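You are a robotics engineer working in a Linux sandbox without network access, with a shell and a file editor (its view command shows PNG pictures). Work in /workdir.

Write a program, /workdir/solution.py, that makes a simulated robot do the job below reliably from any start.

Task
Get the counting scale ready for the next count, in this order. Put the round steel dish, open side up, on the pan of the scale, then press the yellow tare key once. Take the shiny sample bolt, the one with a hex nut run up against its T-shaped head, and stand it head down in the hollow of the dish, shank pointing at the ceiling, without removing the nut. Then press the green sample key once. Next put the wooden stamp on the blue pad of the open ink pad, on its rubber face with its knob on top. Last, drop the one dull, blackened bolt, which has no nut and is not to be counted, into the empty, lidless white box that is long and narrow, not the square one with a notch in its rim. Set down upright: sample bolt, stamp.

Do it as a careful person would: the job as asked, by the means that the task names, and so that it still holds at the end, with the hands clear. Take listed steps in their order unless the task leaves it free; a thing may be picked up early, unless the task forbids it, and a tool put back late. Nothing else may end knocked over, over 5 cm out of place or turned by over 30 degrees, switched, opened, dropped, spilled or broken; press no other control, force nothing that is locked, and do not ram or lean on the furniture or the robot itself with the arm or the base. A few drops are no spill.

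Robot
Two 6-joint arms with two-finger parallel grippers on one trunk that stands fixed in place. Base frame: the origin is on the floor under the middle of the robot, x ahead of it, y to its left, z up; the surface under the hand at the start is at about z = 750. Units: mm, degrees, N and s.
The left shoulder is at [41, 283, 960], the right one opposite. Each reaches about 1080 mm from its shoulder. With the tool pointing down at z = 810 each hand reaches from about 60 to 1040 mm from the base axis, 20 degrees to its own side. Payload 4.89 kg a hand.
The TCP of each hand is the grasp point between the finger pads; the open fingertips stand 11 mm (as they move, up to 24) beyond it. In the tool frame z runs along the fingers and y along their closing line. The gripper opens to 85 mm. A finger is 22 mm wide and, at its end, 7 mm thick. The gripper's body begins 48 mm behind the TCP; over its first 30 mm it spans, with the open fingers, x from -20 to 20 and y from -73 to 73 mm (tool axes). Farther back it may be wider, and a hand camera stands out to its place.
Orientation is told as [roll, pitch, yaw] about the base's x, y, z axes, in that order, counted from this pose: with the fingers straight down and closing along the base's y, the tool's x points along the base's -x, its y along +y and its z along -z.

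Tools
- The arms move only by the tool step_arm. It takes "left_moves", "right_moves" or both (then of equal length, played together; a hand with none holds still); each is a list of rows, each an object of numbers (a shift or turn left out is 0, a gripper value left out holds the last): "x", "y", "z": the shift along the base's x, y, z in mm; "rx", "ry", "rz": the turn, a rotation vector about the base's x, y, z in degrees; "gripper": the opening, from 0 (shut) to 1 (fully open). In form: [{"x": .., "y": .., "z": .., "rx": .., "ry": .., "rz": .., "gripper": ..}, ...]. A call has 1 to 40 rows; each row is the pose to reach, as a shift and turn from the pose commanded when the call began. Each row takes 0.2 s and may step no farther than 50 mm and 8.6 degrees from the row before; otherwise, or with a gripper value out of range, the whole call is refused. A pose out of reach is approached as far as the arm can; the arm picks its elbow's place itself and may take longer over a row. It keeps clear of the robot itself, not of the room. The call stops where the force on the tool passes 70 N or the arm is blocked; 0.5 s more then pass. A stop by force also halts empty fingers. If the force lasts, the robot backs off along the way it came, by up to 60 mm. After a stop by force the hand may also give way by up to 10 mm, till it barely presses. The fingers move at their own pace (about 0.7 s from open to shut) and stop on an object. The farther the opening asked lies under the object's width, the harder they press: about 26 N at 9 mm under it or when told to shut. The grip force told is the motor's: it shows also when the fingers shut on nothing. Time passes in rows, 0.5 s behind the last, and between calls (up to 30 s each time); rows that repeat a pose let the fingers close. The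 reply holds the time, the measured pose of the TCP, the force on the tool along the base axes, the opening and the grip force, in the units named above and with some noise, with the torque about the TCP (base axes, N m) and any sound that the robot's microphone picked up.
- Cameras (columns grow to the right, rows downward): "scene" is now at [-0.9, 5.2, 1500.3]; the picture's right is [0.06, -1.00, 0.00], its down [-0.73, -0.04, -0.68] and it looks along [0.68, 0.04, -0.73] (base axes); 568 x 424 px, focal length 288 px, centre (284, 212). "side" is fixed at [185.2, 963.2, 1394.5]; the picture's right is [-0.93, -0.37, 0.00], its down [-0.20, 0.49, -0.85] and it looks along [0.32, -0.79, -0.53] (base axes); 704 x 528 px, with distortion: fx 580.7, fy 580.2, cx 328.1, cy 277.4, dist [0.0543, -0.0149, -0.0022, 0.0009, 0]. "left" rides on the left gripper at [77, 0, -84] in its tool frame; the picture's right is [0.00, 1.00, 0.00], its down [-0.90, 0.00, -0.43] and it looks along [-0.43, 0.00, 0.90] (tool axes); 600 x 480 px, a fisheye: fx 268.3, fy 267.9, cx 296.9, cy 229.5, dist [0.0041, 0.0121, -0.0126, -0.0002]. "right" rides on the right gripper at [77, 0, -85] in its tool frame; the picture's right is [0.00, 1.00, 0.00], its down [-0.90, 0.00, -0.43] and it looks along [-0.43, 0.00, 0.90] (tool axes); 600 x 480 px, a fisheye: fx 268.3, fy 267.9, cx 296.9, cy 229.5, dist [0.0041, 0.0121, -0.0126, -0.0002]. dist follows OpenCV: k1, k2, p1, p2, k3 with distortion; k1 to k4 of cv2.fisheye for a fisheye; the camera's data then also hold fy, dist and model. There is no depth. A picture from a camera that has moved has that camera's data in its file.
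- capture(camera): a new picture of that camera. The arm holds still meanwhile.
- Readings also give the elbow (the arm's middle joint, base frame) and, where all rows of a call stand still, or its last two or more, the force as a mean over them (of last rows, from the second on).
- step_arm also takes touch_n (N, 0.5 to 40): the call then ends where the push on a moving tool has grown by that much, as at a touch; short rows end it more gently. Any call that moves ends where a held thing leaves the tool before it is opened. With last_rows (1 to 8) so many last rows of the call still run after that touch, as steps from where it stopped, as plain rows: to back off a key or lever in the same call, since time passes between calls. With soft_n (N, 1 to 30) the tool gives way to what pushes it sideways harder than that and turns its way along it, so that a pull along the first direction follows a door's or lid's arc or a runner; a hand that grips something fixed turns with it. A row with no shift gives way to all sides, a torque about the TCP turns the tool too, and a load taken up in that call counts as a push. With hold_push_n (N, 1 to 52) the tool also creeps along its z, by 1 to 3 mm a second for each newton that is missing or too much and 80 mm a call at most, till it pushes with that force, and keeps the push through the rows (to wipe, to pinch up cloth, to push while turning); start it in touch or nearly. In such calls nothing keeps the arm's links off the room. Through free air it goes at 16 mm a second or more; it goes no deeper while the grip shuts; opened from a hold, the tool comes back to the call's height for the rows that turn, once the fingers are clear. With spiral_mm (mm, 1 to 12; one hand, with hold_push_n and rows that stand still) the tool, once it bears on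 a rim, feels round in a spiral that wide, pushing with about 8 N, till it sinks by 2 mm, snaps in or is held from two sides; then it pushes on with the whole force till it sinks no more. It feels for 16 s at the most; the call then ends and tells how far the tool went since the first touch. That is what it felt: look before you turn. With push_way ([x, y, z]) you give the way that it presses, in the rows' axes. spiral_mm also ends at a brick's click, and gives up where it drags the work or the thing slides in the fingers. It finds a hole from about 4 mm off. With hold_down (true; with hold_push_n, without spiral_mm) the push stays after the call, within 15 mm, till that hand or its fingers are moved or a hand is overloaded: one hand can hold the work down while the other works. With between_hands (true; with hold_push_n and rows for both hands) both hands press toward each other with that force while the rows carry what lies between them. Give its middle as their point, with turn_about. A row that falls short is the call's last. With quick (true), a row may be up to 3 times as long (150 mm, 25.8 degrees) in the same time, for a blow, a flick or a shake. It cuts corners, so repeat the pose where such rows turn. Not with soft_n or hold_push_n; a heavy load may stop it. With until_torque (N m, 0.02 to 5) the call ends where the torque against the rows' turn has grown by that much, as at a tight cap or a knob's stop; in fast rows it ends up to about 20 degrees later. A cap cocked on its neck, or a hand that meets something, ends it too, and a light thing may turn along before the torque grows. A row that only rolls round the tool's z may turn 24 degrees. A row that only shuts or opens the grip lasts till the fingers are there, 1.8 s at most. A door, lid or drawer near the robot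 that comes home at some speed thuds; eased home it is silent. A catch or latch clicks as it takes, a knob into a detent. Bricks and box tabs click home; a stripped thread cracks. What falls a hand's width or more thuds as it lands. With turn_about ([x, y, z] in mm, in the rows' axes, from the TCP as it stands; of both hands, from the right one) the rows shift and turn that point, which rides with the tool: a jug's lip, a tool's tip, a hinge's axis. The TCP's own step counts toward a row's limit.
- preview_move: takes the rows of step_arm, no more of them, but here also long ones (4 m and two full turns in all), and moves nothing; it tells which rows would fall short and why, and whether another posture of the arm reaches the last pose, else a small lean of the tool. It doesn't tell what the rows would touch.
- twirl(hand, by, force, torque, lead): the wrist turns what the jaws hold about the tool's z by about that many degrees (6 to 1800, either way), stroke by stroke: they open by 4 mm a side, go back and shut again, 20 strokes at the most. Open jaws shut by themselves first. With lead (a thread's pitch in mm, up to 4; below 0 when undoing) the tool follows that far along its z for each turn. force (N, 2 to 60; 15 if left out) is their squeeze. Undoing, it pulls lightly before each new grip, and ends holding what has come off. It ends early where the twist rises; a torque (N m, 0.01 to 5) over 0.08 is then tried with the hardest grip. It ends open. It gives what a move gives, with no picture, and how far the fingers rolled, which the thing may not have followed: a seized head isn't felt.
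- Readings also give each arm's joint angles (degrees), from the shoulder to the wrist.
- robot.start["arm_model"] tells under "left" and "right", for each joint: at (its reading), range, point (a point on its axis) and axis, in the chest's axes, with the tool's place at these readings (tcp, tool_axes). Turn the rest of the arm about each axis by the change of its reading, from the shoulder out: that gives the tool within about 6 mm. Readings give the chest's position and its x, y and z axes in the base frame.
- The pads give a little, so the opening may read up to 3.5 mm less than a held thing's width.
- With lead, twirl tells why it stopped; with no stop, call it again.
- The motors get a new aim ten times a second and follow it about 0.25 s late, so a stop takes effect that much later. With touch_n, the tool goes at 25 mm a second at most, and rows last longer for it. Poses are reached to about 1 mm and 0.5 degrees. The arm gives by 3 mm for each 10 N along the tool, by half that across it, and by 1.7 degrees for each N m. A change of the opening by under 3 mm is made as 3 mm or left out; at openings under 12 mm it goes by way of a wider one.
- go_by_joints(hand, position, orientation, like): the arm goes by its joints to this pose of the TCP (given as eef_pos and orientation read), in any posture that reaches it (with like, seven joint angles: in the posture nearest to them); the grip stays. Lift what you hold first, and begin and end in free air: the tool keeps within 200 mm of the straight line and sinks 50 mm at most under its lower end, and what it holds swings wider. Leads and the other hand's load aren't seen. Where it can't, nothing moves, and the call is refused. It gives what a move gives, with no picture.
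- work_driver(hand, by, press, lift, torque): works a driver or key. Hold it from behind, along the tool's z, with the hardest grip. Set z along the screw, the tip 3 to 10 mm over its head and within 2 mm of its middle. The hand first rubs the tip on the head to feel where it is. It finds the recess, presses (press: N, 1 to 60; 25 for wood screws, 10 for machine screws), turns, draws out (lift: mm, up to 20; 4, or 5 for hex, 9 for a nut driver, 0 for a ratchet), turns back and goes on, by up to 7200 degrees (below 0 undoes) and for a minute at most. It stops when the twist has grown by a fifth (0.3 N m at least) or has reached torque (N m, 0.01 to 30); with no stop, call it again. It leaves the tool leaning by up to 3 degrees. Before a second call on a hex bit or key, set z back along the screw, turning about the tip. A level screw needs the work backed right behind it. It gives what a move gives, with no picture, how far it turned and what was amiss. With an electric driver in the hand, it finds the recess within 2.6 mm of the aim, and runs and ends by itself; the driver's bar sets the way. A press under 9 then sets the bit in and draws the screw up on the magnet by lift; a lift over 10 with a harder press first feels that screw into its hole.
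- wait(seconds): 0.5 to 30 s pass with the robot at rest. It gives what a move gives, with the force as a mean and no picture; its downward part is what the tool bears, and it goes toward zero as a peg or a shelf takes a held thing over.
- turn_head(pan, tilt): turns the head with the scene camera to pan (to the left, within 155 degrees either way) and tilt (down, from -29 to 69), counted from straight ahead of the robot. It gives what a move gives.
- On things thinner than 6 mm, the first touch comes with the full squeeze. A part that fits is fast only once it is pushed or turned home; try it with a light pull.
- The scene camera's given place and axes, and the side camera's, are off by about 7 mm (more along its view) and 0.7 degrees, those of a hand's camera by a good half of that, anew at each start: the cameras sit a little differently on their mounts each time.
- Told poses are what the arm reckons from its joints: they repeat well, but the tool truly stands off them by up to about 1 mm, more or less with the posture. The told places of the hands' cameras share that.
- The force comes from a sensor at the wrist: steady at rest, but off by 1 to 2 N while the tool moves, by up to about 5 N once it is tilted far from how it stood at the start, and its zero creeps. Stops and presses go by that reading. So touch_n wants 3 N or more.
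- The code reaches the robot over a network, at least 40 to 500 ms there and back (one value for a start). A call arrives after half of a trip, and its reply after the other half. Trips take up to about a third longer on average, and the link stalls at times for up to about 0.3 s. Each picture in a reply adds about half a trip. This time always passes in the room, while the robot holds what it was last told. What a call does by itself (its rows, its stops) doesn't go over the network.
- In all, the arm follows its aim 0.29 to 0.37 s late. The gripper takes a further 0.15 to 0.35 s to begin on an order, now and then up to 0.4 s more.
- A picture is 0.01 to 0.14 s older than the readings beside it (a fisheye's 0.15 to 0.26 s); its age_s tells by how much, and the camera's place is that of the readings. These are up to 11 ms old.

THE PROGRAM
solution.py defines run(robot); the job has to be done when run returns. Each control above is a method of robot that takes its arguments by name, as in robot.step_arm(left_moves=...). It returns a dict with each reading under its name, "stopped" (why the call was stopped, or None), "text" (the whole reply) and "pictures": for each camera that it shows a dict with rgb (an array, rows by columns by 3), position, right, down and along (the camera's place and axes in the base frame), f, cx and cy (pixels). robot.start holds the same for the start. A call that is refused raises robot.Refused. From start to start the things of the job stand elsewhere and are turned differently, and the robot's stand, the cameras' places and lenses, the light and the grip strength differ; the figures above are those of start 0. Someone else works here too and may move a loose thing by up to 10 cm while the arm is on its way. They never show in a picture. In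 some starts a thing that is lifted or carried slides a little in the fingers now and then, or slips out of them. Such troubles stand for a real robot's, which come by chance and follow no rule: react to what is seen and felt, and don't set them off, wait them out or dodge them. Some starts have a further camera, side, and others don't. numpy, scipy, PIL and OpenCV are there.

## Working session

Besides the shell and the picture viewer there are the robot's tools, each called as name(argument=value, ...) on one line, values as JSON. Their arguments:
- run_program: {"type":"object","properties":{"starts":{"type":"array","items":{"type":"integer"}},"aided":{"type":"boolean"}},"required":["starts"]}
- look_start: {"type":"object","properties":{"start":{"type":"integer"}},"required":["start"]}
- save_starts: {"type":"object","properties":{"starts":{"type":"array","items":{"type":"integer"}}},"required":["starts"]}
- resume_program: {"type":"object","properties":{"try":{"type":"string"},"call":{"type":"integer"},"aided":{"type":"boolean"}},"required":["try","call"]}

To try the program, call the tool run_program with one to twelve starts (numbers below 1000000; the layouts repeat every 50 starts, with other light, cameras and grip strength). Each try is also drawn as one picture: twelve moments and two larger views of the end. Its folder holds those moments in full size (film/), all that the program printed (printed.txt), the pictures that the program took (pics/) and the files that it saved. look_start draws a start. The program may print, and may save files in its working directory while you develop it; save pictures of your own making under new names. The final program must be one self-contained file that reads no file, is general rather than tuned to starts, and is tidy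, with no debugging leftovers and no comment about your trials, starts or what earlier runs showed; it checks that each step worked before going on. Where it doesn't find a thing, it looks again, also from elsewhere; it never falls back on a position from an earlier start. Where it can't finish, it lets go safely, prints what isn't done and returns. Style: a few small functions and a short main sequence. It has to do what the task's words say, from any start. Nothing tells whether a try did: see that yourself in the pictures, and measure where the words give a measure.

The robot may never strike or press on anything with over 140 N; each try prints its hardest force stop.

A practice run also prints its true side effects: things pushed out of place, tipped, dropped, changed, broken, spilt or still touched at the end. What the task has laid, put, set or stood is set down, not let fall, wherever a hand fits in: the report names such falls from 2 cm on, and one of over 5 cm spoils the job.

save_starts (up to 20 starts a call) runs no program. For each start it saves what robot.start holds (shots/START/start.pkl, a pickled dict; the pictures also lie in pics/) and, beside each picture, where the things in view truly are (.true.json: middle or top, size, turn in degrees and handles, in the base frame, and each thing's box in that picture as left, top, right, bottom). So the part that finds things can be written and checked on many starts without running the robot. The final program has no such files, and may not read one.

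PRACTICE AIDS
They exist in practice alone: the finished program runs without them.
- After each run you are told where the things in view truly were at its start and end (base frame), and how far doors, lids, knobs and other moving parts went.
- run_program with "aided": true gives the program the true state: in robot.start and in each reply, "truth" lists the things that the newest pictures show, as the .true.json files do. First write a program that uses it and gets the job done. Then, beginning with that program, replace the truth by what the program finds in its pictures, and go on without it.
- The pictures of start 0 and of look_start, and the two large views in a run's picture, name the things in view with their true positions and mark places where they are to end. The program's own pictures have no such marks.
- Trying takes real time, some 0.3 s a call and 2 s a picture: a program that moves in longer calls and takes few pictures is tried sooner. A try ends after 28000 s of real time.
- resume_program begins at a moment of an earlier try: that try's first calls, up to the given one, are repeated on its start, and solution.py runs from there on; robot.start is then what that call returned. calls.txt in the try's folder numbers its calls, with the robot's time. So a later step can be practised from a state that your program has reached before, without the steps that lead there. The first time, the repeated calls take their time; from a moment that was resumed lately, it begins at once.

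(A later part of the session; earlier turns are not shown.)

run_program(starts=[121,123,124,150,151,153,155,156,159,160,162,163], aided=true)

```text
start 121: the program ran to its end; ended at 358 s after 270 calls; force stops 0; side effects: none; picture: runs/013_start121/film.png
truly, at the start (base frame, mm): steel parts dish middle [401.0, -4.0, 771.0], turned 171.0 degrees; scale pan top [435.0, -300.0, 812.0], turned -90.0 degrees; tare key middle [321.0, -324.0, 789.0], slid to -0.0 (shut 0.0, open 2.0); sample bolt middle [520.0, -48.0, 757.0], turned 90.0 degrees; dish top [401.0, -4.0, 764.0], turned 171.0 degrees; sample key middle [321.0, -350.0, 789.0], slid to -0.0 (shut 0.0, open 2.0); rubber stamp middle [557.0, 57.0, 789.0], turned -60.0 degrees; ink pad top [377.0, 234.0, 764.0], turned 11.0 degrees; blackened t-bolt middle [337.0, 117.0, 755.0], turned -2.0 degrees; oblong lidless box middle [987.0, 176.0, 800.0], turned -139.0 degrees; shipping carton near flap middle [742.0, -240.0, 1113.0], turned to -0.0 degrees (shut 0.0, open 150.0); scale pan middle [435.0, -300.0, 808.0], turned -90.0 degrees; hex nut middle [520.0, -31.0, 759.0], turned 90.0 degrees; counting scale middle [405.0, -300.0, 777.0], turned -90.0 degrees; ink pad middle [370.0, 270.0, 758.0], turned 11.0 degrees; free end of the plastic sheet middle [754.0, 239.0, 752.0], its own corners [[609.0, 612.0, 750.0], [707.0, 33.0, 751.0], [981.0, -15.0, 750.0], [748.0, 593.0, 751.0]], 100% lying open
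truly, at the end (base frame, mm): steel parts dish middle [438.0, -298.0, 833.0], turned 174.0 degrees; scale pan top [436.0, -300.0, 812.0], turned -90.0 degrees; tare key middle [321.0, -324.0, 789.0], slid to -0.0 (shut 0.0, open 2.0); sample bolt middle [438.0, -300.0, 854.0], turned -90.0 degrees; dish top [438.0, -298.0, 826.0], turned 174.0 degrees; sample key middle [321.0, -350.0, 789.0], slid to -0.0 (shut 0.0, open 2.0); rubber stamp middle [376.0, 236.0, 803.0], turned 14.0 degrees; ink pad top [377.0, 234.0, 764.0], turned 11.0 degrees; blackened t-bolt middle [985.0, 179.0, 758.0], turned -3.0 degrees; oblong lidless box middle [987.0, 176.0, 800.0], turned -139.0 degrees; reject bin middle [410.0, -690.0, 812.0], turned -90.0 degrees; bore gauge middle [350.0, -500.0, 778.0], turned -90.0 degrees; part-filled box left dust flap middle [426.0, -839.0, 865.0], turned to 120.0 degrees (shut 0.0, open 120.0); power key middle [321.0, -403.0, 789.0], slid to -0.0 (shut 0.0, open 2.0); hex nut middle [438.0, -300.0, 837.0], turned -90.0 degrees; clear key middle [321.0, -377.0, 789.0], slid to -0.0 (shut 0.0, open 2.0)
truly, parts that move: tare key slides from 0 (shut) to 2 (open) mm: -0 at the start, -0 to 1.3 on the way, -0 at the end; sample key slides from 0 (shut) to 2 (open) mm: -0 at the start, -0 to 1.4 on the way, -0 at the end; shipping carton near flap turns from 0 (shut) to 150 (open) degrees: -0 at the start, -0 to -0 on the way, -0 at the end; clear key slides from 0 (shut) to 2 (open) mm: -0 at the start, -0 to -0 on the way, -0 at the end; part-filled box left dust flap turns from 0 (shut) to 120 (open) degrees: 120 at the start, 120 to 120 on the way, 120 at the end; power key slides from 0 (shut) to 2 (open) mm: -0 at the start, -0 to -0 on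 the way, -0 at the end; oblong lidless box dust flap turns from 0 (shut) to 124 (open) degrees: 124 at the start, 124 to 124 on the way, 124 at the end; notched box dust flap turns from 0 (shut) to 205 (open) degrees: 205 at the start, 205 to 205 on the way, 205 at the end
All steps are done.

start 123: the program ran to its end; ended at 427 s after 286 calls; force stops 0; side effects: none; picture: runs/013_start123/film.png
truly, at the start (base frame, mm): steel parts dish middle [433.0, -4.0, 771.0], turned 136.0 degrees; scale pan top [485.0, -250.0, 812.0], turned -90.0 degrees; tare key middle [371.0, -274.0, 789.0], slid to -0.0 (shut 0.0, open 2.0); sample bolt middle [570.0, 2.0, 757.0], turned 90.0 degrees; dish top [433.0, -4.0, 764.0], turned 136.0 degrees; sample key middle [371.0, -300.0, 789.0], slid to -0.0 (shut 0.0, open 2.0); rubber stamp middle [361.0, 206.0, 789.0], turned 34.0 degrees; ink pad top [399.0, 401.0, 764.0], turned 169.0 degrees; blackened t-bolt middle [436.0, 213.0, 755.0], turned -100.0 degrees; oblong lidless box middle [1037.0, 226.0, 800.0], turned -139.0 degrees; shipping carton near flap middle [792.0, -190.0, 1113.0], turned to -0.0 degrees (shut 0.0, open 150.0); shipping carton right flap middle [908.0, -324.0, 1119.0], turned to -0.0 degrees (shut 0.0, open 150.0); scale pan middle [485.0, -250.0, 808.0], turned -90.0 degrees; counting scale middle [455.0, -250.0, 777.0], turned -90.0 degrees; shipping carton left flap middle [965.0, -149.0, 1119.0], turned to -0.0 degrees (shut 0.0, open 150.0); shipping carton middle [936.0, -237.0, 933.0], turned -108.0 degrees
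truly, at the end (base frame, mm): steel parts dish middle [483.0, -249.0, 833.0], turned 135.0 degrees; scale pan top [485.0, -250.0, 812.0], turned -90.0 degrees; tare key middle [371.0, -274.0, 789.0], slid to -0.0 (shut 0.0, open 2.0); sample bolt middle [482.0, -249.0, 854.0], turned -90.0 degrees; dish top [483.0, -249.0, 826.0], turned 135.0 degrees; sample key middle [371.0, -300.0, 789.0], slid to -0.0 (shut 0.0, open 2.0); rubber stamp middle [397.0, 403.0, 803.0], turned -10.0 degrees; ink pad top [399.0, 401.0, 764.0], turned 169.0 degrees; blackened t-bolt middle [1035.0, 225.0, 758.0], turned 175.0 degrees; oblong lidless box middle [1037.0, 226.0, 800.0], turned -139.0 degrees; part-filled box left dust flap middle [476.0, -789.0, 865.0], turned to 120.0 degrees (shut 0.0, open 120.0); reject bin middle [460.0, -640.0, 812.0], turned -90.0 degrees; bore gauge middle [400.0, -450.0, 778.0], turned -90.0 degrees; part-filled box lid middle [623.0, -863.0, 948.0], turned to 112.0 degrees (shut 0.0, open 112.0); power key middle [371.0, -353.0, 789.0], slid to -0.0 (shut 0.0, open 2.0); clear key middle [371.0, -327.0, 789.0], slid to -0.0 (shut 0.0, open 2.0)
truly, parts that move: tare key slides from 0 (shut) to 2 (open) mm: -0 at the start, -0 to 1.2 on the way, -0 at the end; sample key slides from 0 (shut) to 2 (open) mm: -0 at the start, -0 to 1.2 on the way, -0 at the end; shipping carton near flap turns from 0 (shut) to 150 (open) degrees: -0 at the start, -0 to -0 on the way, -0 at the end; shipping carton right flap turns from 0 (shut) to 150 (open) degrees: -0 at the start, -0 to -0 on the way, -0 at the end; shipping carton left flap turns from 0 (shut) to 150 (open) degrees: -0 at the start, -0 to -0 on the way, -0 at the end; clear key slides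 from 0 (shut) to 2 (open) mm: -0 at the start, -0 to -0 on the way, -0 at the end; power key slides from 0 (shut) to 2 (open) mm: -0 at the start, -0 to -0 on the way, -0 at the end; part-filled box left dust flap turns from 0 (shut) to 120 (open) degrees: 120 at the start, 120 to 120 on the way, 120 at the end
All steps are done.

start 124: the program ran to its end; ended at 578 s after 426 calls; force stops 0; side effects: none; picture: runs/013_start124/film.png
truly, at the start (base frame, mm): steel parts dish middle [380.0, -12.0, 771.0], turned 95.0 degrees; scale pan top [435.0, -250.0, 812.0], turned -90.0 degrees; tare key middle [321.0, -274.0, 789.0], slid to -0.0 (shut 0.0, open 2.0); sample bolt middle [520.0, 2.0, 757.0], turned 90.0 degrees; dish top [380.0, -12.0, 764.0], turned 95.0 degrees; sample key middle [321.0, -300.0, 789.0], slid to -0.0 (shut 0.0, open 2.0); rubber stamp middle [534.0, 386.0, 789.0], turned 26.0 degrees; ink pad top [310.0, 288.0, 764.0], turned -78.0 degrees; blackened t-bolt middle [306.0, 198.0, 755.0], turned 167.0 degrees; oblong lidless box middle [987.0, 226.0, 800.0], turned -139.0 degrees; shipping carton near flap middle [742.0, -190.0, 1113.0], turned to -0.0 degrees (shut 0.0, open 150.0); scale pan middle [435.0, -250.0, 808.0], turned -90.0 degrees; counting scale middle [405.0, -250.0, 777.0], turned -90.0 degrees; shipping carton right flap middle [858.0, -324.0, 1119.0], turned to -0.0 degrees (shut 0.0, open 150.0); hex nut middle [520.0, 19.0, 759.0], turned 90.0 degrees; clear key middle [321.0, -327.0, 789.0], slid to -0.0 (shut 0.0, open 2.0)
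truly, at the end (base frame, mm): steel parts dish middle [436.0, -250.0, 833.0], turned 101.0 degrees; scale pan top [436.0, -250.0, 812.0], turned -90.0 degrees; tare key middle [321.0, -274.0, 789.0], slid to -0.0 (shut 0.0, open 2.0); sample bolt middle [433.0, -247.0, 854.0], turned -90.0 degrees; dish top [436.0, -250.0, 826.0], turned 101.0 degrees; sample key middle [321.0, -300.0, 789.0], slid to -0.0 (shut 0.0, open 2.0); rubber stamp middle [309.0, 286.0, 803.0], turned 101.0 degrees; ink pad top [309.0, 288.0, 764.0], turned -78.0 degrees; blackened t-bolt middle [306.0, 198.0, 755.0], turned 167.0 degrees; oblong lidless box middle [987.0, 226.0, 800.0], turned -139.0 degrees; part-filled box left dust flap middle [426.0, -789.0, 865.0], turned to 120.0 degrees (shut 0.0, open 120.0); reject bin middle [410.0, -640.0, 812.0], turned -90.0 degrees; bore gauge middle [350.0, -450.0, 778.0], turned -90.0 degrees; part-filled box lid middle [574.0, -862.0, 948.0], turned to 112.0 degrees (shut 0.0, open 112.0); power key middle [321.0, -353.0, 789.0], slid to -0.0 (shut 0.0, open 2.0); clear key middle [321.0, -327.0, 789.0], slid to -0.0 (shut 0.0, open 2.0)
truly, parts that move: tare key slides from 0 (shut) to 2 (open) mm: -0 at the start, -0 to 1.2 on the way, -0 at the end; sample key slides from 0 (shut) to 2 (open) mm: -0 at the start, -0 to 1.4 on the way, -0 at the end; shipping carton near flap turns from 0 (shut) to 150 (open) degrees: -0 at the start, -0 to -0 on the way, -0 at the end; shipping carton right flap turns from 0 (shut) to 150 (open) degrees: -0 at the start, -0 to -0 on the way, -0 at the end; clear key slides from 0 (shut) to 2 (open) mm: -0 at the start, -0 to -0 on the way, -0 at the end; power key slides from 0 (shut) to 2 (open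) mm: -0 at the start, -0 to -0 on the way, -0 at the end; part-filled box left dust flap turns from 0 (shut) to 120 (open) degrees: 120 at the start, 120 to 120 on the way, 120 at the end; part-filled box lid turns from 0 (shut) to 112 (open) degrees: 112 at the start, 112 to 112 on the way, 112 at the end
Trouble: the stamp did not come to rest where it should
Trouble: the hand has no room or no reach there
Trouble: the hand has no room or no reach there
Trouble: the hand has no room or no reach there
Trouble: the hand has no room or no reach there
Trouble: the hand has no room or no reach there
Trouble: the hand has no room or no reach there
Trouble: the hand has no room or no reach there
Not done: dropping the blackened bolt into the box

start 150: the program ran to its end; ended at 470 s after 306 calls; force stops 0; side effects: none; picture: runs/013_start150/film.png
truly, at the start (base frame, mm): steel parts dish middle [341.0, 7.0, 771.0], turned -87.0 degrees; scale pan top [435.0, -250.0, 812.0], turned -90.0 degrees; tare key middle [321.0, -274.0, 789.0], slid to -0.0 (shut 0.0, open 2.0); sample bolt middle [520.0, 2.0, 757.0], turned 90.0 degrees; dish top [341.0, 7.0, 764.0], turned -87.0 degrees; sample key middle [321.0, -300.0, 789.0], slid to -0.0 (shut 0.0, open 2.0); rubber stamp middle [374.0, 190.0, 789.0], turned 103.0 degrees; ink pad top [390.0, 431.0, 764.0], turned 36.0 degrees; blackened t-bolt middle [466.0, 74.0, 755.0], turned 46.0 degrees; oblong lidless box middle [987.0, 226.0, 800.0], turned -139.0 degrees; shipping carton near flap middle [742.0, -190.0, 1113.0], turned to -0.0 degrees (shut 0.0, open 150.0); shipping carton right flap middle [858.0, -324.0, 1119.0], turned to -0.0 degrees (shut 0.0, open 150.0); scale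 pan middle [435.0, -250.0, 808.0], turned -90.0 degrees; shipping carton left flap middle [915.0, -149.0, 1119.0], turned to -0.0 degrees (shut 0.0, open 150.0); counting scale middle [405.0, -250.0, 777.0], turned -90.0 degrees; hex nut middle [520.0, 19.0, 759.0], turned 90.0 degrees
truly, at the end (base frame, mm): steel parts dish middle [437.0, -250.0, 833.0], turned -102.0 degrees; scale pan top [436.0, -250.0, 812.0], turned -90.0 degrees; tare key middle [321.0, -274.0, 789.0], slid to -0.0 (shut 0.0, open 2.0); sample bolt middle [435.0, -247.0, 854.0], turned -90.0 degrees; dish top [437.0, -250.0, 826.0], turned -102.0 degrees; sample key middle [321.0, -300.0, 789.0], slid to -0.0 (shut 0.0, open 2.0); rubber stamp middle [386.0, 428.0, 803.0], turned -143.0 degrees; ink pad top [390.0, 431.0, 764.0], turned 36.0 degrees; blackened t-bolt middle [992.0, 223.0, 758.0], turned -4.0 degrees; oblong lidless box middle [987.0, 226.0, 800.0], turned -139.0 degrees; part-filled box left dust flap middle [426.0, -789.0, 865.0], turned to 120.0 degrees (shut 0.0, open 120.0); reject bin middle [410.0, -640.0, 812.0], turned -90.0 degrees; bore gauge middle [350.0, -450.0, 778.0], turned -90.0 degrees; part-filled box lid middle [574.0, -862.0, 948.0], turned to 112.0 degrees (shut 0.0, open 112.0); ink pad middle [369.0, 460.0, 758.0], turned 36.0 degrees; power key middle [321.0, -353.0, 789.0], slid to -0.0 (shut 0.0, open 2.0)
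truly, parts that move: tare key slides from 0 (shut) to 2 (open) mm: -0 at the start, -0 to 1.1 on the way, -0 at the end; sample key slides from 0 (shut) to 2 (open) mm: -0 at the start, -0 to 1.2 on the way, -0 at the end; shipping carton near flap turns from 0 (shut) to 150 (open) degrees: -0 at the start, -0 to -0 on the way, -0 at the end; shipping carton right flap turns from 0 (shut) to 150 (open) degrees: -0 at the start, -0 to -0 on the way, -0 at the end; shipping carton left flap turns from 0 (shut) to 150 (open) degrees: -0 at the start, -0 to -0 on the way, -0 at the end; clear key slides from 0 (shut) to 2 (open) mm: -0 at the start, -0 to -0 on the way, -0 at the end; power key slides from 0 (shut) to 2 (open) mm: -0 at the start, -0 to -0 on the way, -0 at the end; part-filled box left dust flap turns from 0 (shut) to 120 (open) degrees: 120 at the start, 120 to 120 on the way, 120 at the end
Trouble: stopped in row 4 (left hand): the held thing left the tool; the commanded pose is now the measured one
All steps are done.

start 151: the program ran to its end; ended at 362 s after 264 calls; force stops 0; side effects: none; picture: runs/013_start151/film.png
truly, at the start (base frame, mm): steel parts dish middle [346.0, 25.0, 771.0], turned 93.0 degrees; scale pan top [435.0, -300.0, 812.0], turned -90.0 degrees; tare key middle [321.0, -324.0, 789.0], slid to -0.0 (shut 0.0, open 2.0); sample bolt middle [520.0, -48.0, 757.0], turned 90.0 degrees; dish top [346.0, 25.0, 764.0], turned 93.0 degrees; sample key middle [321.0, -350.0, 789.0], slid to -0.0 (shut 0.0, open 2.0); rubber stamp middle [420.0, 357.0, 789.0], turned 78.0 degrees; ink pad top [342.0, 185.0, 764.0], turned 6.0 degrees; blackened t-bolt middle [555.0, 92.0, 755.0], turned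 89.0 degrees; oblong lidless box middle [987.0, 176.0, 800.0], turned -139.0 degrees; shipping carton near flap middle [742.0, -240.0, 1113.0], turned to -0.0 degrees (shut 0.0, open 150.0); scale pan middle [435.0, -300.0, 808.0], turned -90.0 degrees; shipping carton right flap middle [858.0, -374.0, 1119.0], turned to -0.0 degrees (shut 0.0, open 150.0); counting scale middle [405.0, -300.0, 777.0], turned -90.0 degrees; shipping carton left flap middle [915.0, -199.0, 1119.0], turned to -0.0 degrees (shut 0.0, open 150.0); clear key middle [321.0, -377.0, 789.0], slid to -0.0 (shut 0.0, open 2.0)
truly, at the end (base frame, mm): steel parts dish middle [434.0, -298.0, 833.0], turned 165.0 degrees; scale pan top [435.0, -300.0, 812.0], turned -90.0 degrees; tare key middle [321.0, -324.0, 789.0], slid to -0.0 (shut 0.0, open 2.0); sample bolt middle [432.0, -296.0, 854.0], turned -90.0 degrees; dish top [434.0, -298.0, 826.0], turned 165.0 degrees; sample key middle [321.0, -350.0, 789.0], slid to -0.0 (shut 0.0, open 2.0); rubber stamp middle [338.0, 185.0, 803.0], turned 6.0 degrees; ink pad top [342.0, 185.0, 764.0], turned 6.0 degrees; blackened t-bolt middle [993.0, 173.0, 758.0], turned -7.0 degrees; oblong lidless box middle [987.0, 176.0, 800.0], turned -139.0 degrees; reject bin middle [410.0, -690.0, 812.0], turned -90.0 degrees; bore gauge middle [350.0, -500.0, 778.0], turned -90.0 degrees; part-filled box left dust flap middle [426.0, -839.0, 865.0], turned to 120.0 degrees (shut 0.0, open 120.0); power key middle [321.0, -403.0, 789.0], slid to -0.0 (shut 0.0, open 2.0); hex nut middle [432.0, -296.0, 837.0], turned -90.0 degrees; clear key middle [321.0, -377.0, 789.0], slid to -0.0 (shut 0.0, open 2.0)
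truly, parts that move: tare key slides from 0 (shut) to 2 (open) mm: -0 at the start, -0 to 1.5 on the way, -0 at the end; sample key slides from 0 (shut) to 2 (open) mm: -0 at the start, -0 to 1.2 on the way, -0 at the end; shipping carton near flap turns from 0 (shut) to 150 (open) degrees: -0 at the start, -0 to -0 on the way, -0 at the end; shipping carton right flap turns from 0 (shut) to 150 (open) degrees: -0 at the start, -0 to -0 on the way, -0 at the end; shipping carton left flap turns from 0 (shut) to 150 (open) degrees: -0 at the start, -0 to -0 on the way, -0 at the end; clear key slides from 0 (shut) to 2 (open) mm: -0 at the start, -0 to -0 on the way, -0 at the end; power key slides from 0 (shut) to 2 (open) mm: -0 at the start, -0 to -0 on the way, -0 at the end; part-filled box left dust flap turns from 0 (shut) to 120 (open) degrees: 120 at the start, 120 to 120 on the way, 120 at the end
All steps are done.

start 153: the program ran to its end; ended at 473 s after 346 calls; force stops 1, the hardest at 70 N; side effects: none; picture: runs/013_start153/film.png
truly, at the start (base frame, mm): steel parts dish middle [371.0, -17.0, 771.0], turned 93.0 degrees; scale pan top [435.0, -250.0, 812.0], turned -90.0 degrees; tare key middle [321.0, -274.0, 789.0], slid to -0.0 (shut 0.0, open 2.0); sample bolt middle [520.0, 2.0, 757.0], turned 90.0 degrees; dish top [371.0, -17.0, 764.0], turned 93.0 degrees; sample key middle [321.0, -300.0, 789.0], slid to -0.0 (shut 0.0, open 2.0); rubber stamp middle [517.0, 370.0, 789.0], turned 128.0 degrees; ink pad top [309.0, 280.0, 764.0], turned -82.0 degrees; blackened t-bolt middle [516.0, 91.0, 755.0], turned 131.0 degrees; oblong lidless box middle [987.0, 226.0, 800.0], turned -139.0 degrees;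 shipping carton near flap middle [742.0, -190.0, 1113.0], turned to -0.0 degrees (shut 0.0, open 150.0); shipping carton right flap middle [858.0, -324.0, 1119.0], turned to -0.0 degrees (shut 0.0, open 150.0); scale pan middle [435.0, -250.0, 808.0], turned -90.0 degrees; shipping carton left flap middle [915.0, -149.0, 1119.0], turned to -0.0 degrees (shut 0.0, open 150.0); counting scale middle [405.0, -250.0, 777.0], turned -90.0 degrees; ink pad middle [345.0, 285.0, 758.0], turned -82.0 degrees
truly, at the end (base frame, mm): steel parts dish middle [436.0, -250.0, 833.0], turned 94.0 degrees; scale pan top [435.0, -250.0, 812.0], turned -90.0 degrees; tare key middle [321.0, -274.0, 789.0], slid to -0.0 (shut 0.0, open 2.0); sample bolt middle [438.0, -251.0, 854.0], turned -90.0 degrees; dish top [436.0, -250.0, 826.0], turned 94.0 degrees; sample key middle [321.0, -300.0, 789.0], slid to -0.0 (shut 0.0, open 2.0); rubber stamp middle [310.0, 282.0, 803.0], turned 100.0 degrees; ink pad top [309.0, 280.0, 764.0], turned -82.0 degrees; blackened t-bolt middle [985.0, 225.0, 758.0], turned 176.0 degrees; oblong lidless box middle [987.0, 226.0, 800.0], turned -139.0 degrees; part-filled box left dust flap middle [426.0, -789.0, 865.0], turned to 120.0 degrees (shut 0.0, open 120.0); reject bin middle [410.0, -640.0, 812.0], turned -90.0 degrees; part-filled box lid middle [573.0, -863.0, 948.0], turned to 112.0 degrees (shut 0.0, open 112.0); bore gauge middle [350.0, -450.0, 778.0], turned -90.0 degrees; power key middle [321.0, -353.0, 789.0], slid to -0.0 (shut 0.0, open 2.0); hex nut middle [438.0, -251.0, 837.0], turned -90.0 degrees
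truly, parts that move: tare key slides from 0 (shut) to 2 (open) mm: -0 at the start, -0 to 1.2 on the way, -0 at the end; sample key slides from 0 (shut) to 2 (open) mm: -0 at the start, -0 to 1.5 on the way, -0 at the end; shipping carton near flap turns from 0 (shut) to 150 (open) degrees: -0 at the start, -0 to -0 on the way, -0 at the end; shipping carton right flap turns from 0 (shut) to 150 (open) degrees: -0 at the start, -0 to -0 on the way, -0 at the end; shipping carton left flap turns from 0 (shut) to 150 (open) degrees: -0 at the start, -0 to -0 on the way, -0 at the end; clear key slides from 0 (shut) to 2 (open) mm: -0 at the start, -0 to -0 on the way, -0 at the end; power key slides from 0 (shut) to 2 (open) mm: -0 at the start, -0 to -0 on the way, -0 at the end; part-filled box left dust flap turns from 0 (shut) to 120 (open) degrees: 120 at the start, 120 to 120 on the way, 120 at the end
Trouble: stopped in row 5 (left hand): the held thing left the tool; the commanded pose is now the measured one
All steps are done.

start 155: the program ran to its end; ended at 863 s after 604 calls; force stops 0; side effects: none; picture: runs/013_start155/film.png
truly, at the start (base frame, mm): steel parts dish middle [408.0, -59.0, 771.0], turned -39.0 degrees; scale pan top [485.0, -300.0, 812.0], turned -90.0 degrees; tare key middle [371.0, -324.0, 789.0], slid to -0.0 (shut 0.0, open 2.0); sample bolt middle [570.0, -48.0, 757.0], turned 90.0 degrees; dish top [408.0, -59.0, 764.0], turned -39.0 degrees; sample key middle [371.0, -350.0, 789.0], slid to -0.0 (shut 0.0, open 2.0); rubber stamp middle [404.0, 478.0, 789.0], turned 19.0 degrees; ink pad top [392.0, 392.0, 764.0], turned 174.0 degrees; blackened t-bolt middle [513.0, 251.0, 755.0],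 turned -6.0 degrees; oblong lidless box middle [1037.0, 176.0, 800.0], turned -139.0 degrees; shipping carton near flap middle [792.0, -240.0, 1113.0], turned to -0.0 degrees (shut 0.0, open 150.0); scale pan middle [485.0, -300.0, 808.0], turned -90.0 degrees; counting scale middle [455.0, -300.0, 777.0], turned -90.0 degrees; clear key middle [371.0, -377.0, 789.0], slid to -0.0 (shut 0.0, open 2.0); power key middle [371.0, -403.0, 789.0], slid to -0.0 (shut 0.0, open 2.0); shipping carton right flap middle [908.0, -374.0, 1119.0], turned to -0.0 degrees (shut 0.0, open 150.0)
truly, at the end (base frame, mm): steel parts dish middle [486.0, -300.0, 833.0], turned -38.0 degrees; scale pan top [485.0, -300.0, 812.0], turned -90.0 degrees; tare key middle [371.0, -324.0, 789.0], slid to -0.0 (shut 0.0, open 2.0); sample bolt middle [489.0, -302.0, 854.0], turned -89.0 degrees; dish top [486.0, -300.0, 826.0], turned -38.0 degrees; sample key middle [371.0, -350.0, 789.0], slid to -0.0 (shut 0.0, open 2.0); rubber stamp middle [392.0, 391.0, 803.0], turned -7.0 degrees; ink pad top [392.0, 392.0, 764.0], turned 174.0 degrees; blackened t-bolt middle [1040.0, 176.0, 758.0], turned -6.0 degrees; oblong lidless box middle [1037.0, 176.0, 800.0], turned -139.0 degrees; bore gauge middle [400.0, -500.0, 778.0], turned -90.0 degrees; reject bin middle [460.0, -690.0, 812.0], turned -90.0 degrees; power key middle [371.0, -403.0, 789.0], slid to -0.0 (shut 0.0, open 2.0); part-filled box left dust flap middle [476.0, -839.0, 865.0], turned to 120.0 degrees (shut 0.0, open 120.0); clear key middle [371.0, -377.0, 789.0], slid to -0.0 (shut 0.0, open 2.0); hex nut middle [489.0, -302.0, 837.0], turned -89.0 degrees
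truly, parts that move: tare key slides from 0 (shut) to 2 (open) mm: -0 at the start, -0 to 1.4 on the way, -0 at the end; sample key slides from 0 (shut) to 2 (open) mm: -0 at the start, -0 to 1.6 on the way, -0 at the end; shipping carton near flap turns from 0 (shut) to 150 (open) degrees: -0 at the start, -0 to -0 on the way, -0 at the end; clear key slides from 0 (shut) to 2 (open) mm: -0 at the start, -0 to -0 on the way, -0 at the end; power key slides from 0 (shut) to 2 (open) mm: -0 at the start, -0 to -0 on the way, -0 at the end; shipping carton right flap turns from 0 (shut) to 150 (open) degrees: -0 at the start, -0 to -0 on the way, -0 at the end; part-filled box left dust flap turns from 0 (shut) to 120 (open) degrees: 120 at the start, 120 to 120 on the way, 120 at the end; oblong lidless box dust flap turns from 0 (shut) to 124 (open) degrees: 124 at the start, 124 to 124 on the way, 124 at the end
Trouble: the hand has no room or no reach there
Trouble: the left hand fell short of its goal
Trouble: the left hand fell short of its goal
Trouble: the hand has no room or no reach there
Trouble: the sample bolt is not where it was seen
All steps are done.

start 156: the program ran to its end; ended at 464 s after 348 calls; force stops 0; side effects: none; picture: runs/013_start156/film.png
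truly, at the start (base frame, mm): steel parts dish middle [360.0, 99.0, 771.0], turned 176.0 degrees; scale pan top [435.0, -200.0, 812.0], turned -90.0 degrees; tare key middle [321.0, -224.0, 789.0], slid to -0.0 (shut 0.0, open 2.0); sample bolt middle [520.0, 52.0, 757.0], turned 90.0 degrees; dish top [360.0, 99.0, 764.0], turned 176.0 degrees; sample key middle [321.0, -250.0, 789.0], slid to -0.0 (shut 0.0, open 2.0); rubber stamp middle [504.0, 243.0, 789.0], turned -57.0 degrees; ink pad top [346.0, 355.0, 764.0], turned -35.0 degrees; blackened t-bolt middle [563.0, 393.0, 755.0], turned 89.0 degrees; oblong lidless box middle [987.0, 276.0, 800.0], turned -139.0 degrees; shipping carton near flap middle [742.0, -140.0, 1113.0], turned to -0.0 degrees (shut 0.0, open 150.0); scale pan middle [435.0, -200.0, 808.0], turned -90.0 degrees; t-bolt middle [772.0, 485.0, 755.0], turned 82.0 degrees; t-bolt middle [773.0, 378.0, 755.0], turned 70.0 degrees; t-bolt middle [798.0, 425.0, 755.0], turned -72.0 degrees; counting scale middle [405.0, -200.0, 777.0], turned -90.0 degrees
truly, at the end (base frame, mm): steel parts dish middle [438.0, -200.0, 833.0], turned 178.0 degrees; scale pan top [435.0, -200.0, 812.0], turned -90.0 degrees; tare key middle [321.0, -224.0, 789.0], slid to -0.0 (shut 0.0, open 2.0); sample bolt middle [520.0, 52.0, 757.0], turned 90.0 degrees; dish top [438.0, -200.0, 826.0], turned 178.0 degrees; sample key middle [321.0, -250.0, 789.0], slid to -0.0 (shut 0.0, open 2.0); rubber stamp middle [504.0, 243.0, 789.0], turned -57.0 degrees; ink pad top [346.0, 355.0, 764.0], turned -35.0 degrees; blackened t-bolt middle [563.0, 393.0, 755.0], turned 89.0 degrees; oblong lidless box middle [987.0, 276.0, 800.0], turned -139.0 degrees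; part-filled box left dust flap middle [426.0, -739.0, 865.0], turned to 120.0 degrees (shut 0.0, open 120.0); part-filled box lid middle [574.0, -812.0, 948.0], turned to 112.0 degrees (shut 0.0, open 112.0); reject bin middle [410.0, -590.0, 812.0], turned -90.0 degrees; bore gauge middle [350.0, -400.0, 778.0], turned -90.0 degrees; ink pad middle [367.0, 385.0, 758.0], turned -35.0 degrees; part-filled box right dust flap middle [434.0, -900.0, 866.0], turned to 115.0 degrees (shut 0.0, open 115.0)
truly, parts that move: tare key slides from 0 (shut) to 2 (open) mm: -0 at the start, -0 to 1.2 on the way, -0 at the end; sample key slides from 0 (shut) to 2 (open) mm: -0 at the start, -0 to -0 on the way, -0 at the end; shipping carton near flap turns from 0 (shut) to 150 (open) degrees: -0 at the start, -0 to -0 on the way, -0 at the end; part-filled box left dust flap turns from 0 (shut) to 120 (open) degrees: 120 at the start, 120 to 120 on the way, 120 at the end; part-filled box lid turns from 0 (shut) to 112 (open) degrees: 112 at the start, 112 to 112 on the way, 112 at the end; part-filled box right dust flap turns from 0 (shut) to 115 (open) degrees: 115 at the start, 115 to 115 on the way, 115 at the end; power key slides from 0 (shut) to 2 (open) mm: -0 at the start, -0 to -0 on the way, -0 at the end; clear key slides from 0 (shut) to 2 (open) mm: -0 at the start, -0 to -0 on the way, -0 at the end
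Trouble: the hand has no room or no reach there
Trouble: the hand has no room or no reach there
Trouble: the hand has no room or no reach there
Trouble: the hand has no room or no reach there
Trouble: the hand has no room or no reach there
Trouble: the hand has no room or no reach there
Trouble: the hand has no room or no reach there
Not done: standing the sample bolt in the dish; pressing the sample key; putting the stamp on the ink pad; dropping the blackened bolt into the box

start 159: the program ran to its end; ended at 443 s after 289 calls; force stops 0; side effects: none; picture: runs/013_start159/film.png
truly, at the start (base frame, mm): steel parts dish middle [371.0, 54.0, 771.0], turned 135.0 degrees; scale pan top [435.0, -200.0, 812.0], turned -90.0 degrees; tare key middle [321.0, -224.0, 789.0], slid to -0.0 (shut 0.0, open 2.0); sample bolt middle [520.0, 52.0, 757.0], turned 90.0 degrees; dish top [371.0, 54.0, 764.0], turned 135.0 degrees; sample key middle [321.0, -250.0, 789.0], slid to -0.0 (shut 0.0, open 2.0); rubber stamp middle [522.0, 466.0, 789.0], turned 39.0 degrees; ink pad top [378.0, 361.0, 764.0], turned 88.0 degrees; blackened t-bolt middle [462.0, 220.0, 755.0], turned -96.0 degrees; oblong lidless box middle [987.0, 276.0, 800.0], turned -139.0 degrees; shipping carton near flap middle [742.0, -140.0, 1113.0], turned to -0.0 degrees (shut 0.0, open 150.0); t-bolt middle [772.0, 485.0, 755.0], turned 82.0 degrees; t-bolt middle [773.0, 378.0, 755.0], turned 70.0 degrees; t-bolt middle [798.0, 425.0, 755.0], turned -72.0 degrees; free end of the plastic sheet middle [754.0, 339.0, 752.0], its own corners [[609.0, 712.0, 750.0], [707.0, 133.0, 751.0], [981.0, 85.0, 750.0], [748.0, 693.0, 751.0]], 100% lying open; t-bolt middle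 [808.0, 503.0, 755.0], turned 97.0 degrees
truly, at the end (base frame, mm): steel parts dish middle [433.0, -200.0, 833.0], turned 134.0 degrees; scale pan top [435.0, -200.0, 812.0], turned -90.0 degrees; tare key middle [321.0, -224.0, 789.0], slid to -0.0 (shut 0.0, open 2.0); sample bolt middle [435.0, -200.0, 854.0], turned -89.0 degrees; dish top [433.0, -200.0, 826.0], turned 134.0 degrees; sample key middle [321.0, -250.0, 789.0], slid to -0.0 (shut 0.0, open 2.0); rubber stamp middle [378.0, 358.0, 803.0], turned 87.0 degrees; ink pad top [378.0, 361.0, 764.0], turned 87.0 degrees; blackened t-bolt middle [988.0, 274.0, 758.0], turned 179.0 degrees; oblong lidless box middle [987.0, 276.0, 800.0], turned -139.0 degrees; part-filled box left dust flap middle [426.0, -739.0, 865.0], turned to 120.0 degrees (shut 0.0, open 120.0); part-filled box lid middle [574.0, -812.0, 948.0], turned to 112.0 degrees (shut 0.0, open 112.0); reject bin middle [410.0, -590.0, 812.0], turned -90.0 degrees; bore gauge middle [350.0, -400.0, 778.0], turned -90.0 degrees; part-filled box right dust flap middle [434.0, -900.0, 866.0], turned to 115.0 degrees (shut 0.0, open 115.0); ink pad middle [342.0, 363.0, 758.0], turned 87.0 degrees
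truly, parts that move: tare key slides from 0 (shut) to 2 (open) mm: -0 at the start, -0 to 1.7 on the way, -0 at the end; sample key slides from 0 (shut) to 2 (open) mm: -0 at the start, -0 to 1.5 on the way, -0 at the end; shipping carton near flap turns from 0 (shut) to 150 (open) degrees: -0 at the start, -0 to -0 on the way, -0 at the end; part-filled box left dust flap turns from 0 (shut) to 120 (open) degrees: 120 at the start, 120 to 120 on the way, 120 at the end; part-filled box lid turns from 0 (shut) to 112 (open) degrees: 112 at the start, 112 to 112 on the way, 112 at the end; part-filled box right dust flap turns from 0 (shut) to 115 (open) degrees: 115 at the start, 115 to 115 on the way, 115 at the end; power key slides from 0 (shut) to 2 (open) mm: -0 at the start, -0 to -0 on the way, -0 at the end; clear key slides from 0 (shut) to 2 (open) mm: -0 at the start, -0 to -0 on the way, -0 at the end
All steps are done.

start 160: the program ran to its end; ended at 498 s after 296 calls; force stops 1, the hardest at 70 N; side effects: none; picture: runs/013_start160/film.png
truly, at the start (base frame, mm): steel parts dish middle [359.0, 8.0, 771.0], turned -89.0 degrees; scale pan top [435.0, -250.0, 812.0], turned -90.0 degrees; tare key middle [321.0, -274.0, 789.0], slid to -0.0 (shut 0.0, open 2.0); sample bolt middle [520.0, 2.0, 757.0], turned 90.0 degrees; dish top [359.0, 8.0, 764.0], turned -89.0 degrees; sample key middle [321.0, -300.0, 789.0], slid to -0.0 (shut 0.0, open 2.0); rubber stamp middle [401.0, 393.0, 789.0], turned 75.0 degrees; ink pad top [395.0, 186.0, 764.0], turned 87.0 degrees; blackened t-bolt middle [487.0, 335.0, 755.0], turned -27.0 degrees; oblong lidless box middle [987.0, 226.0, 800.0], turned -139.0 degrees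; shipping carton near flap middle [742.0, -190.0, 1113.0], turned to -0.0 degrees (shut 0.0, open 150.0); scale pan middle [435.0, -250.0, 808.0], turned -90.0 degrees; counting scale middle [405.0, -250.0, 777.0], turned -90.0 degrees; shipping carton right flap middle [858.0, -324.0, 1119.0], turned to -0.0 degrees (shut 0.0, open 150.0); clear key middle [321.0, -327.0, 789.0], slid to -0.0 (shut 0.0, open 2.0); power key middle [321.0, -353.0, 789.0], slid to -0.0 (shut 0.0, open 2.0)
truly, at the end (base frame, mm): steel parts dish middle [437.0, -249.0, 833.0], turned -88.0 degrees; scale pan top [436.0, -250.0, 812.0], turned -90.0 degrees; tare key middle [321.0, -274.0, 789.0], slid to -0.0 (shut 0.0, open 2.0); sample bolt middle [439.0, -246.0, 854.0], turned -89.0 degrees; dish top [437.0, -249.0, 826.0], turned -88.0 degrees; sample key middle [321.0, -300.0, 789.0], slid to -0.0 (shut 0.0, open 2.0); rubber stamp middle [395.0, 183.0, 803.0], turned 87.0 degrees; ink pad top [395.0, 186.0, 764.0], turned 87.0 degrees; blackened t-bolt middle [991.0, 227.0, 758.0], turned -2.0 degrees; oblong lidless box middle [987.0, 226.0, 800.0], turned -139.0 degrees; part-filled box left dust flap middle [426.0, -789.0, 865.0], turned to 120.0 degrees (shut 0.0, open 120.0); reject bin middle [410.0, -640.0, 812.0], turned -90.0 degrees; part-filled box lid middle [574.0, -862.0, 948.0], turned to 112.0 degrees (shut 0.0, open 112.0); bore gauge middle [350.0, -450.0, 778.0], turned -90.0 degrees; power key middle [321.0, -353.0, 789.0], slid to -0.0 (shut 0.0, open 2.0); clear key middle [321.0, -327.0, 789.0], slid to -0.0 (shut 0.0, open 2.0)
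truly, parts that move: tare key slides from 0 (shut) to 2 (open) mm: -0 at the start, -0 to 1.6 on the way, -0 at the end; sample key slides from 0 (shut) to 2 (open) mm: -0 at the start, -0 to 1.2 on the way, -0 at the end; shipping carton near flap turns from 0 (shut) to 150 (open) degrees: -0 at the start, -0 to -0 on the way, -0 at the end; shipping carton right flap turns from 0 (shut) to 150 (open) degrees: -0 at the start, -0 to -0 on the way, -0 at the end; clear key slides from 0 (shut) to 2 (open) mm: -0 at the start, -0 to -0 on the way, -0 at the end; power key slides from 0 (shut) to 2 (open) mm: -0 at the start, -0 to -0 on the way, -0 at the end; part-filled box left dust flap turns from 0 (shut) to 120 (open) degrees: 120 at the start, 120 to 120 on the way, 120 at the end; part-filled box lid turns from 0 (shut) to 112 (open) degrees: 112 at the start, 112 to 112 on the way, 112 at the end
All steps are done.

start 162: the program ran to its end; ended at 548 s after 346 calls; force stops 0; side effects: none; picture: runs/013_start162/film.png
truly, at the start (base frame, mm): steel parts dish middle [358.0, 40.0, 771.0], turned 2.0 degrees; scale pan top [435.0, -250.0, 812.0], turned -90.0 degrees; tare key middle [321.0, -274.0, 789.0], slid to -0.0 (shut 0.0, open 2.0); sample bolt middle [520.0, 2.0, 757.0], turned 90.0 degrees; dish top [358.0, 40.0, 764.0], turned 2.0 degrees; sample key middle [321.0, -300.0, 789.0], slid to -0.0 (shut 0.0, open 2.0); rubber stamp middle [511.0, 237.0, 789.0], turned 17.0 degrees; ink pad top [328.0, 193.0, 764.0], turned -71.0 degrees; blackened t-bolt middle [442.0, 377.0, 755.0], turned 77.0 degrees; oblong lidless box middle [987.0, 226.0, 800.0], turned -139.0 degrees; shipping carton near flap middle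 [742.0, -190.0, 1113.0], turned to -0.0 degrees (shut 0.0, open 150.0); t-bolt middle [772.0, 435.0, 755.0], turned 82.0 degrees; t-bolt middle [773.0, 328.0, 755.0], turned 70.0 degrees; free end of the plastic sheet middle [754.0, 289.0, 752.0], its own corners [[609.0, 662.0, 750.0], [707.0, 83.0, 751.0], [981.0, 35.0, 750.0], [748.0, 643.0, 751.0]], 100% lying open; t-bolt middle [798.0, 375.0, 755.0], turned -72.0 degrees; shipping carton right flap middle [858.0, -324.0, 1119.0], turned to -0.0 degrees (shut 0.0, open 150.0)
truly, at the end (base frame, mm): steel parts dish middle [433.0, -249.0, 833.0], turned 29.0 degrees; scale pan top [436.0, -250.0, 812.0], turned -90.0 degrees; tare key middle [321.0, -274.0, 789.0], slid to -0.0 (shut 0.0, open 2.0); sample bolt middle [431.0, -246.0, 854.0], turned -90.0 degrees; dish top [433.0, -249.0, 826.0], turned 29.0 degrees; sample key middle [321.0, -300.0, 789.0], slid to -0.0 (shut 0.0, open 2.0); rubber stamp middle [330.0, 195.0, 803.0], turned -69.0 degrees; ink pad top [328.0, 193.0, 764.0], turned -71.0 degrees; blackened t-bolt middle [994.0, 225.0, 758.0], turned -3.0 degrees; oblong lidless box middle [987.0, 226.0, 800.0], turned -139.0 degrees; part-filled box left dust flap middle [426.0, -789.0, 865.0], turned to 120.0 degrees (shut 0.0, open 120.0); reject bin middle [410.0, -640.0, 812.0], turned -90.0 degrees; part-filled box lid middle [574.0, -862.0, 948.0], turned to 112.0 degrees (shut 0.0, open 112.0); bore gauge middle [350.0, -450.0, 778.0], turned -90.0 degrees; power key middle [321.0, -353.0, 789.0], slid to -0.0 (shut 0.0, open 2.0); clear key middle [321.0, -327.0, 789.0], slid to -0.0 (shut 0.0, open 2.0)
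truly, parts that move: tare key slides from 0 (shut) to 2 (open) mm: -0 at the start, -0 to 1.6 on the way, -0 at the end; sample key slides from 0 (shut) to 2 (open) mm: -0 at the start, -0 to 1.7 on the way, -0 at the end; shipping carton near flap turns from 0 (shut) to 150 (open) degrees: -0 at the start, -0 to -0 on the way, -0 at the end; shipping carton right flap turns from 0 (shut) to 150 (open) degrees: -0 at the start, -0 to -0 on the way, -0 at the end; part-filled box left dust flap turns from 0 (shut) to 120 (open) degrees: 120 at the start, 120 to 120 on the way, 120 at the end; part-filled box lid turns from 0 (shut) to 112 (open) degrees: 112 at the start, 112 to 112 on the way, 112 at the end; power key slides from 0 (shut) to 2 (open) mm: -0 at the start, -0 to -0 on the way, -0 at the end; clear key slides from 0 (shut) to 2 (open) mm: -0 at the start, -0 to -0 on the way, -0 at the end
All steps are done.

start 163: the program ran to its end; ended at 356 s after 264 calls; force stops 0; side effects: none; picture: runs/013_start163/film.png
truly, at the start (base frame, mm): steel parts dish middle [340.0, 59.0, 771.0], turned -90.0 degrees; scale pan top [435.0, -200.0, 812.0], turned -90.0 degrees; tare key middle [321.0, -224.0, 789.0], slid to -0.0 (shut 0.0, open 2.0); sample bolt middle [520.0, 52.0, 757.0], turned 90.0 degrees; dish top [340.0, 59.0, 764.0], turned -90.0 degrees; sample key middle [321.0, -250.0, 789.0], slid to -0.0 (shut 0.0, open 2.0); rubber stamp middle [385.0, 486.0, 789.0], turned -3.0 degrees; ink pad top [363.0, 220.0, 764.0], turned -61.0 degrees; blackened t-bolt middle [518.0, 164.0, 755.0], turned 88.0 degrees; oblong lidless box middle [987.0, 276.0, 800.0], turned -139.0 degrees; shipping carton near flap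 middle [742.0, -140.0, 1113.0], turned to -0.0 degrees (shut 0.0, open 150.0); scale pan middle [435.0, -200.0, 808.0], turned -90.0 degrees; shipping carton right flap middle [858.0, -274.0, 1119.0], turned to -0.0 degrees (shut 0.0, open 150.0); counting scale middle [405.0, -200.0, 777.0], turned -90.0 degrees; shipping carton left flap middle [915.0, -99.0, 1119.0], turned to -0.0 degrees (shut 0.0, open 150.0); ink pad middle [395.0, 238.0, 758.0], turned -61.0 degrees
truly, at the end (base frame, mm): steel parts dish middle [432.0, -198.0, 833.0], turned -48.0 degrees; scale pan top [435.0, -200.0, 812.0], turned -90.0 degrees; tare key middle [321.0, -224.0, 789.0], slid to -0.0 (shut 0.0, open 2.0); sample bolt middle [435.0, -196.0, 854.0], turned -90.0 degrees; dish top [432.0, -198.0, 826.0], turned -48.0 degrees; sample key middle [321.0, -250.0, 789.0], slid to -0.0 (shut 0.0, open 2.0); rubber stamp middle [361.0, 224.0, 803.0], turned -60.0 degrees; ink pad top [363.0, 220.0, 764.0], turned -61.0 degrees; blackened t-bolt middle [988.0, 273.0, 758.0], turned 2.0 degrees; oblong lidless box middle [987.0, 276.0, 800.0], turned -139.0 degrees; part-filled box left dust flap middle [426.0, -739.0, 865.0], turned to 120.0 degrees (shut 0.0, open 120.0); part-filled box lid middle [573.0, -813.0, 948.0], turned to 112.0 degrees (shut 0.0, open 112.0); reject bin middle [410.0, -590.0, 812.0], turned -90.0 degrees; bore gauge middle [350.0, -400.0, 778.0], turned -90.0 degrees; part-filled box right dust flap middle [434.0, -900.0, 866.0], turned to 115.0 degrees (shut 0.0, open 115.0); t-bolt middle [428.0, -792.0, 768.0], turned -177.0 degrees
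truly, parts that move: tare key slides from 0 (shut) to 2 (open) mm: -0 at the start, -0 to 1.6 on the way, -0 at the end; sample key slides from 0 (shut) to 2 (open) mm: -0 at the start, -0 to 1.8 on the way, -0 at the end; shipping carton near flap turns from 0 (shut) to 150 (open) degrees: -0 at the start, -0 to -0 on the way, -0 at the end; shipping carton right flap turns from 0 (shut) to 150 (open) degrees: -0 at the start, -0 to -0 on the way, -0 at the end; shipping carton left flap turns from 0 (shut) to 150 (open) degrees: -0 at the start, -0 to -0 on the way, -0 at the end; part-filled box left dust flap turns from 0 (shut) to 120 (open) degrees: 120 at the start, 120 to 120 on the way, 120 at the end; part-filled box lid turns from 0 (shut) to 112 (open) degrees: 112 at the start, 112 to 112 on the way, 112 at the end; part-filled box right dust flap turns from 0 (shut) to 115 (open) degrees: 115 at the start, 115 to 115 on the way, 115 at the end
All steps are done.
```

```bash
cd /workdir/runs; cut -c1-260 013_start155/notes.txt | sed -n 1,75p
```

```text
   41 cal right [ 2.4  2.9  2.5 -0.4  0.   0.1]
   75 cal left [-1.1  1.8 -0.3  0.1  0.1  0.2]
   87 find stamp err [ 1.5 -0.8] a0 z750 s0.86 pic 2
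  100 find dish err [ 0.2 -0.8] a-0 z750 s0.74 pic 4
  109 hover dish err [ 0.2 -3. ] a-0 z750 s0.44 spin 0 pic 5
  115 feel left False [-0.2  0.1  0. ] 
  116 took dish 5.2
  129 feel left True [ 0.1 -0.4 13.2] 
  132 PREVIEW left hand would fall short: row 5 (row 5: joint 3 at its end (1 is at the shoulder); short by 10.0 mm and 1.0 degrees; no clear posture reaches the last pose from here; it does with the tool turned by
  143 find dish err [-0.5 -1.2] a-0 z812 s0.57 pic 7
  160 feel right True [ 0.5 -0.  10.7] click
  187 find sample bolt err [-280.4 -179.4] a135 z750 s0.41 pic 13
  230 find blackened bolt err [ 0.2 -2.1] a1 z750 s0.64 pic 19
  232 PREVIEW left hand would fall short: row 14 (row 14: the arm would meet the other arm; short by 9.0 mm and 1.0 degrees; no clear posture reaches the last pose from here; it does with the tool turned by [-15.0,
  232 PREVIEW left hand would fall short: row 15 (row 15: the arm would meet the other arm; short by 14.0 mm and 1.0 degrees; no clear posture reaches the last pose from here; it does with the tool turned by [-15.0
  232 PRINT Trouble: the hand has no room or no reach there
  264 find sample bolt err [-278.5 -151.4] a136 z750 s0.39 pic 23
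  277 find blackened bolt err [ 0.2 -2. ] a1 z750 s0.64 pic 25
  300 find sample bolt err [-295.4 -152.1] a139 z750 s0.38 pic 28
  306 PRINT Trouble: the left hand fell short of its goal
  337 find sample bolt err [-277.5 -150.8] a135 z750 s0.39 pic 32
  350 find blackened bolt err [ 0.2 -2. ] a-1 z750 s0.67 pic 34
  374 find sample bolt err [-296.8 -149.8] a135 z750 s0.33 pic 37
  380 PRINT Trouble: the left hand fell short of its goal
  415 find sample bolt err [-281.9 -159.7] a135 z750 s0.36 pic 42
  428 find blackened bolt err [ 0.2 -2.4] a2 z750 s0.65 pic 44
  477 find sample bolt err [-278.1 -176.9] a135 z750 s0.40 pic 51
  477 PREVIEW left hand would fall short: row 8 (row 8: the arm would meet the other arm; short by 10.0 mm and 3.0 degrees; no clear posture reaches the last pose from here; it does with the tool turned by [-15.0, 
  477 PREVIEW left hand would fall short: row 7 (row 7: the arm would meet the other arm; short by 14.0 mm and 5.0 degrees; no clear posture reaches the last pose from here; it does with the tool turned by [-15.0, 
  477 PRINT Trouble: the hand has no room or no reach there
  494 find sample bolt err [-295.7 -108.5] a134 z750 s0.38 pic 53
  507 find blackened bolt err [ 0.3 -2.3] a1 z750 s0.66 pic 55
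  544 find sample bolt err [-282.3 -154.1] a135 z750 s0.37 pic 60
  572 find sample bolt err [-0.1 -0.1] a-1 z750 s0.50 pic 64
  591 find sample bolt err [-0.1 -0.6] a-1 z750 s0.50 pic 67
  610 find sample bolt err [-0. -0.] a-1 z750 s0.49 pic 70
  610 PRINT Trouble: the sample bolt is not where it was seen
  626 find sample bolt err [ 0.  -0.5] a-1 z750 s0.54 pic 72
  638 hover sample bolt err [-0.5  1.5] a-1 z750 s0.41 spin -91 pic 73
  645 feel left False [ 0.1 -0.3  0.3] 
  646 took sample bolt 10.0
  654 hover dish err [ 2.4 -2.6] a-0 z812 s0.44 spin -90 pic 74
  663 feel left True [-0.1 -0.5 11.8] 
  671 sample_stands [ 3.5 -0.7  0. ] 0.0 0.59 true tilt 0 pic 75
  677 sample_stands [3.5 0.  0. ] 4.0 0.47 true tilt 0 pic 76
  684 sample_stands [ 4.2 -0.7  0. ] 2.0 0.60 true tilt 0 pic 77
  704 feel right True [ 0.4 -0.1 10.4] click
  720 find ink pad err [ 1.3 -0.6] a0 z750 s0.98 pic 82
  730 find stamp err [ 1.5 -0.8] a0 z750 s0.82 pic 84
  738 hover stamp err [ 1.  -0.3] a1 z750 s0.80 spin 19 pic 85
  746 feel left False [-0.1  0.5 -0.4] 
  747 took stamp 28.5
  752 hover ink pad err [ 1.3 -0.6] a0 z750 s0.56 spin -6 pic 86
  760 feel left True [-0.3 -0.4 13.5] 
  773 find ink pad err [ 1.3 -0.6] a0 z750 s0.78 pic 88
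  781 find stamp err [ 1.3 -0.6] a0 z764 s0.80 pic 90
  781 PREVIEW left hand would fall short: row 15 (row 15: joint 3 at its end (1 is at the shoulder); short by 5.0 mm and 0.0 degrees; no clear posture reaches the last pose from here; it does with the tool turned b
  796 find long white box err [ 1.2 -4.6] a0 z750 s0.76 pic 92
  808 find blackened bolt err [ 0.3 -1.8] a-1 z750 s0.64 pic 94
  816 hover blackened bolt err [ 1.3 -1.8] a0 z750 s0.72 spin -7 pic 95
  823 feel left False [ 0.7  0.2 -0.3] 
  825 took blackened bolt 10.0
  835 hover long white box err [ 0.  -2.2] a0 z750 s0.61 spin -6 pic 96
  841 feel left False [ 0.2  0.7 -0.5] 
  851 find long white box err [ 1.2 -4.6] a0 z750 s0.76 pic 98
  855 reject_is_in_box [([4.0, 3.0], 0.76), ([-60.0, 80.0], 0.45), ([-96.0, 78.0], 0.41), ([4.0, 105.0], 0.42)]
  855 PRINT All steps are done.
  863 cpu 87
```

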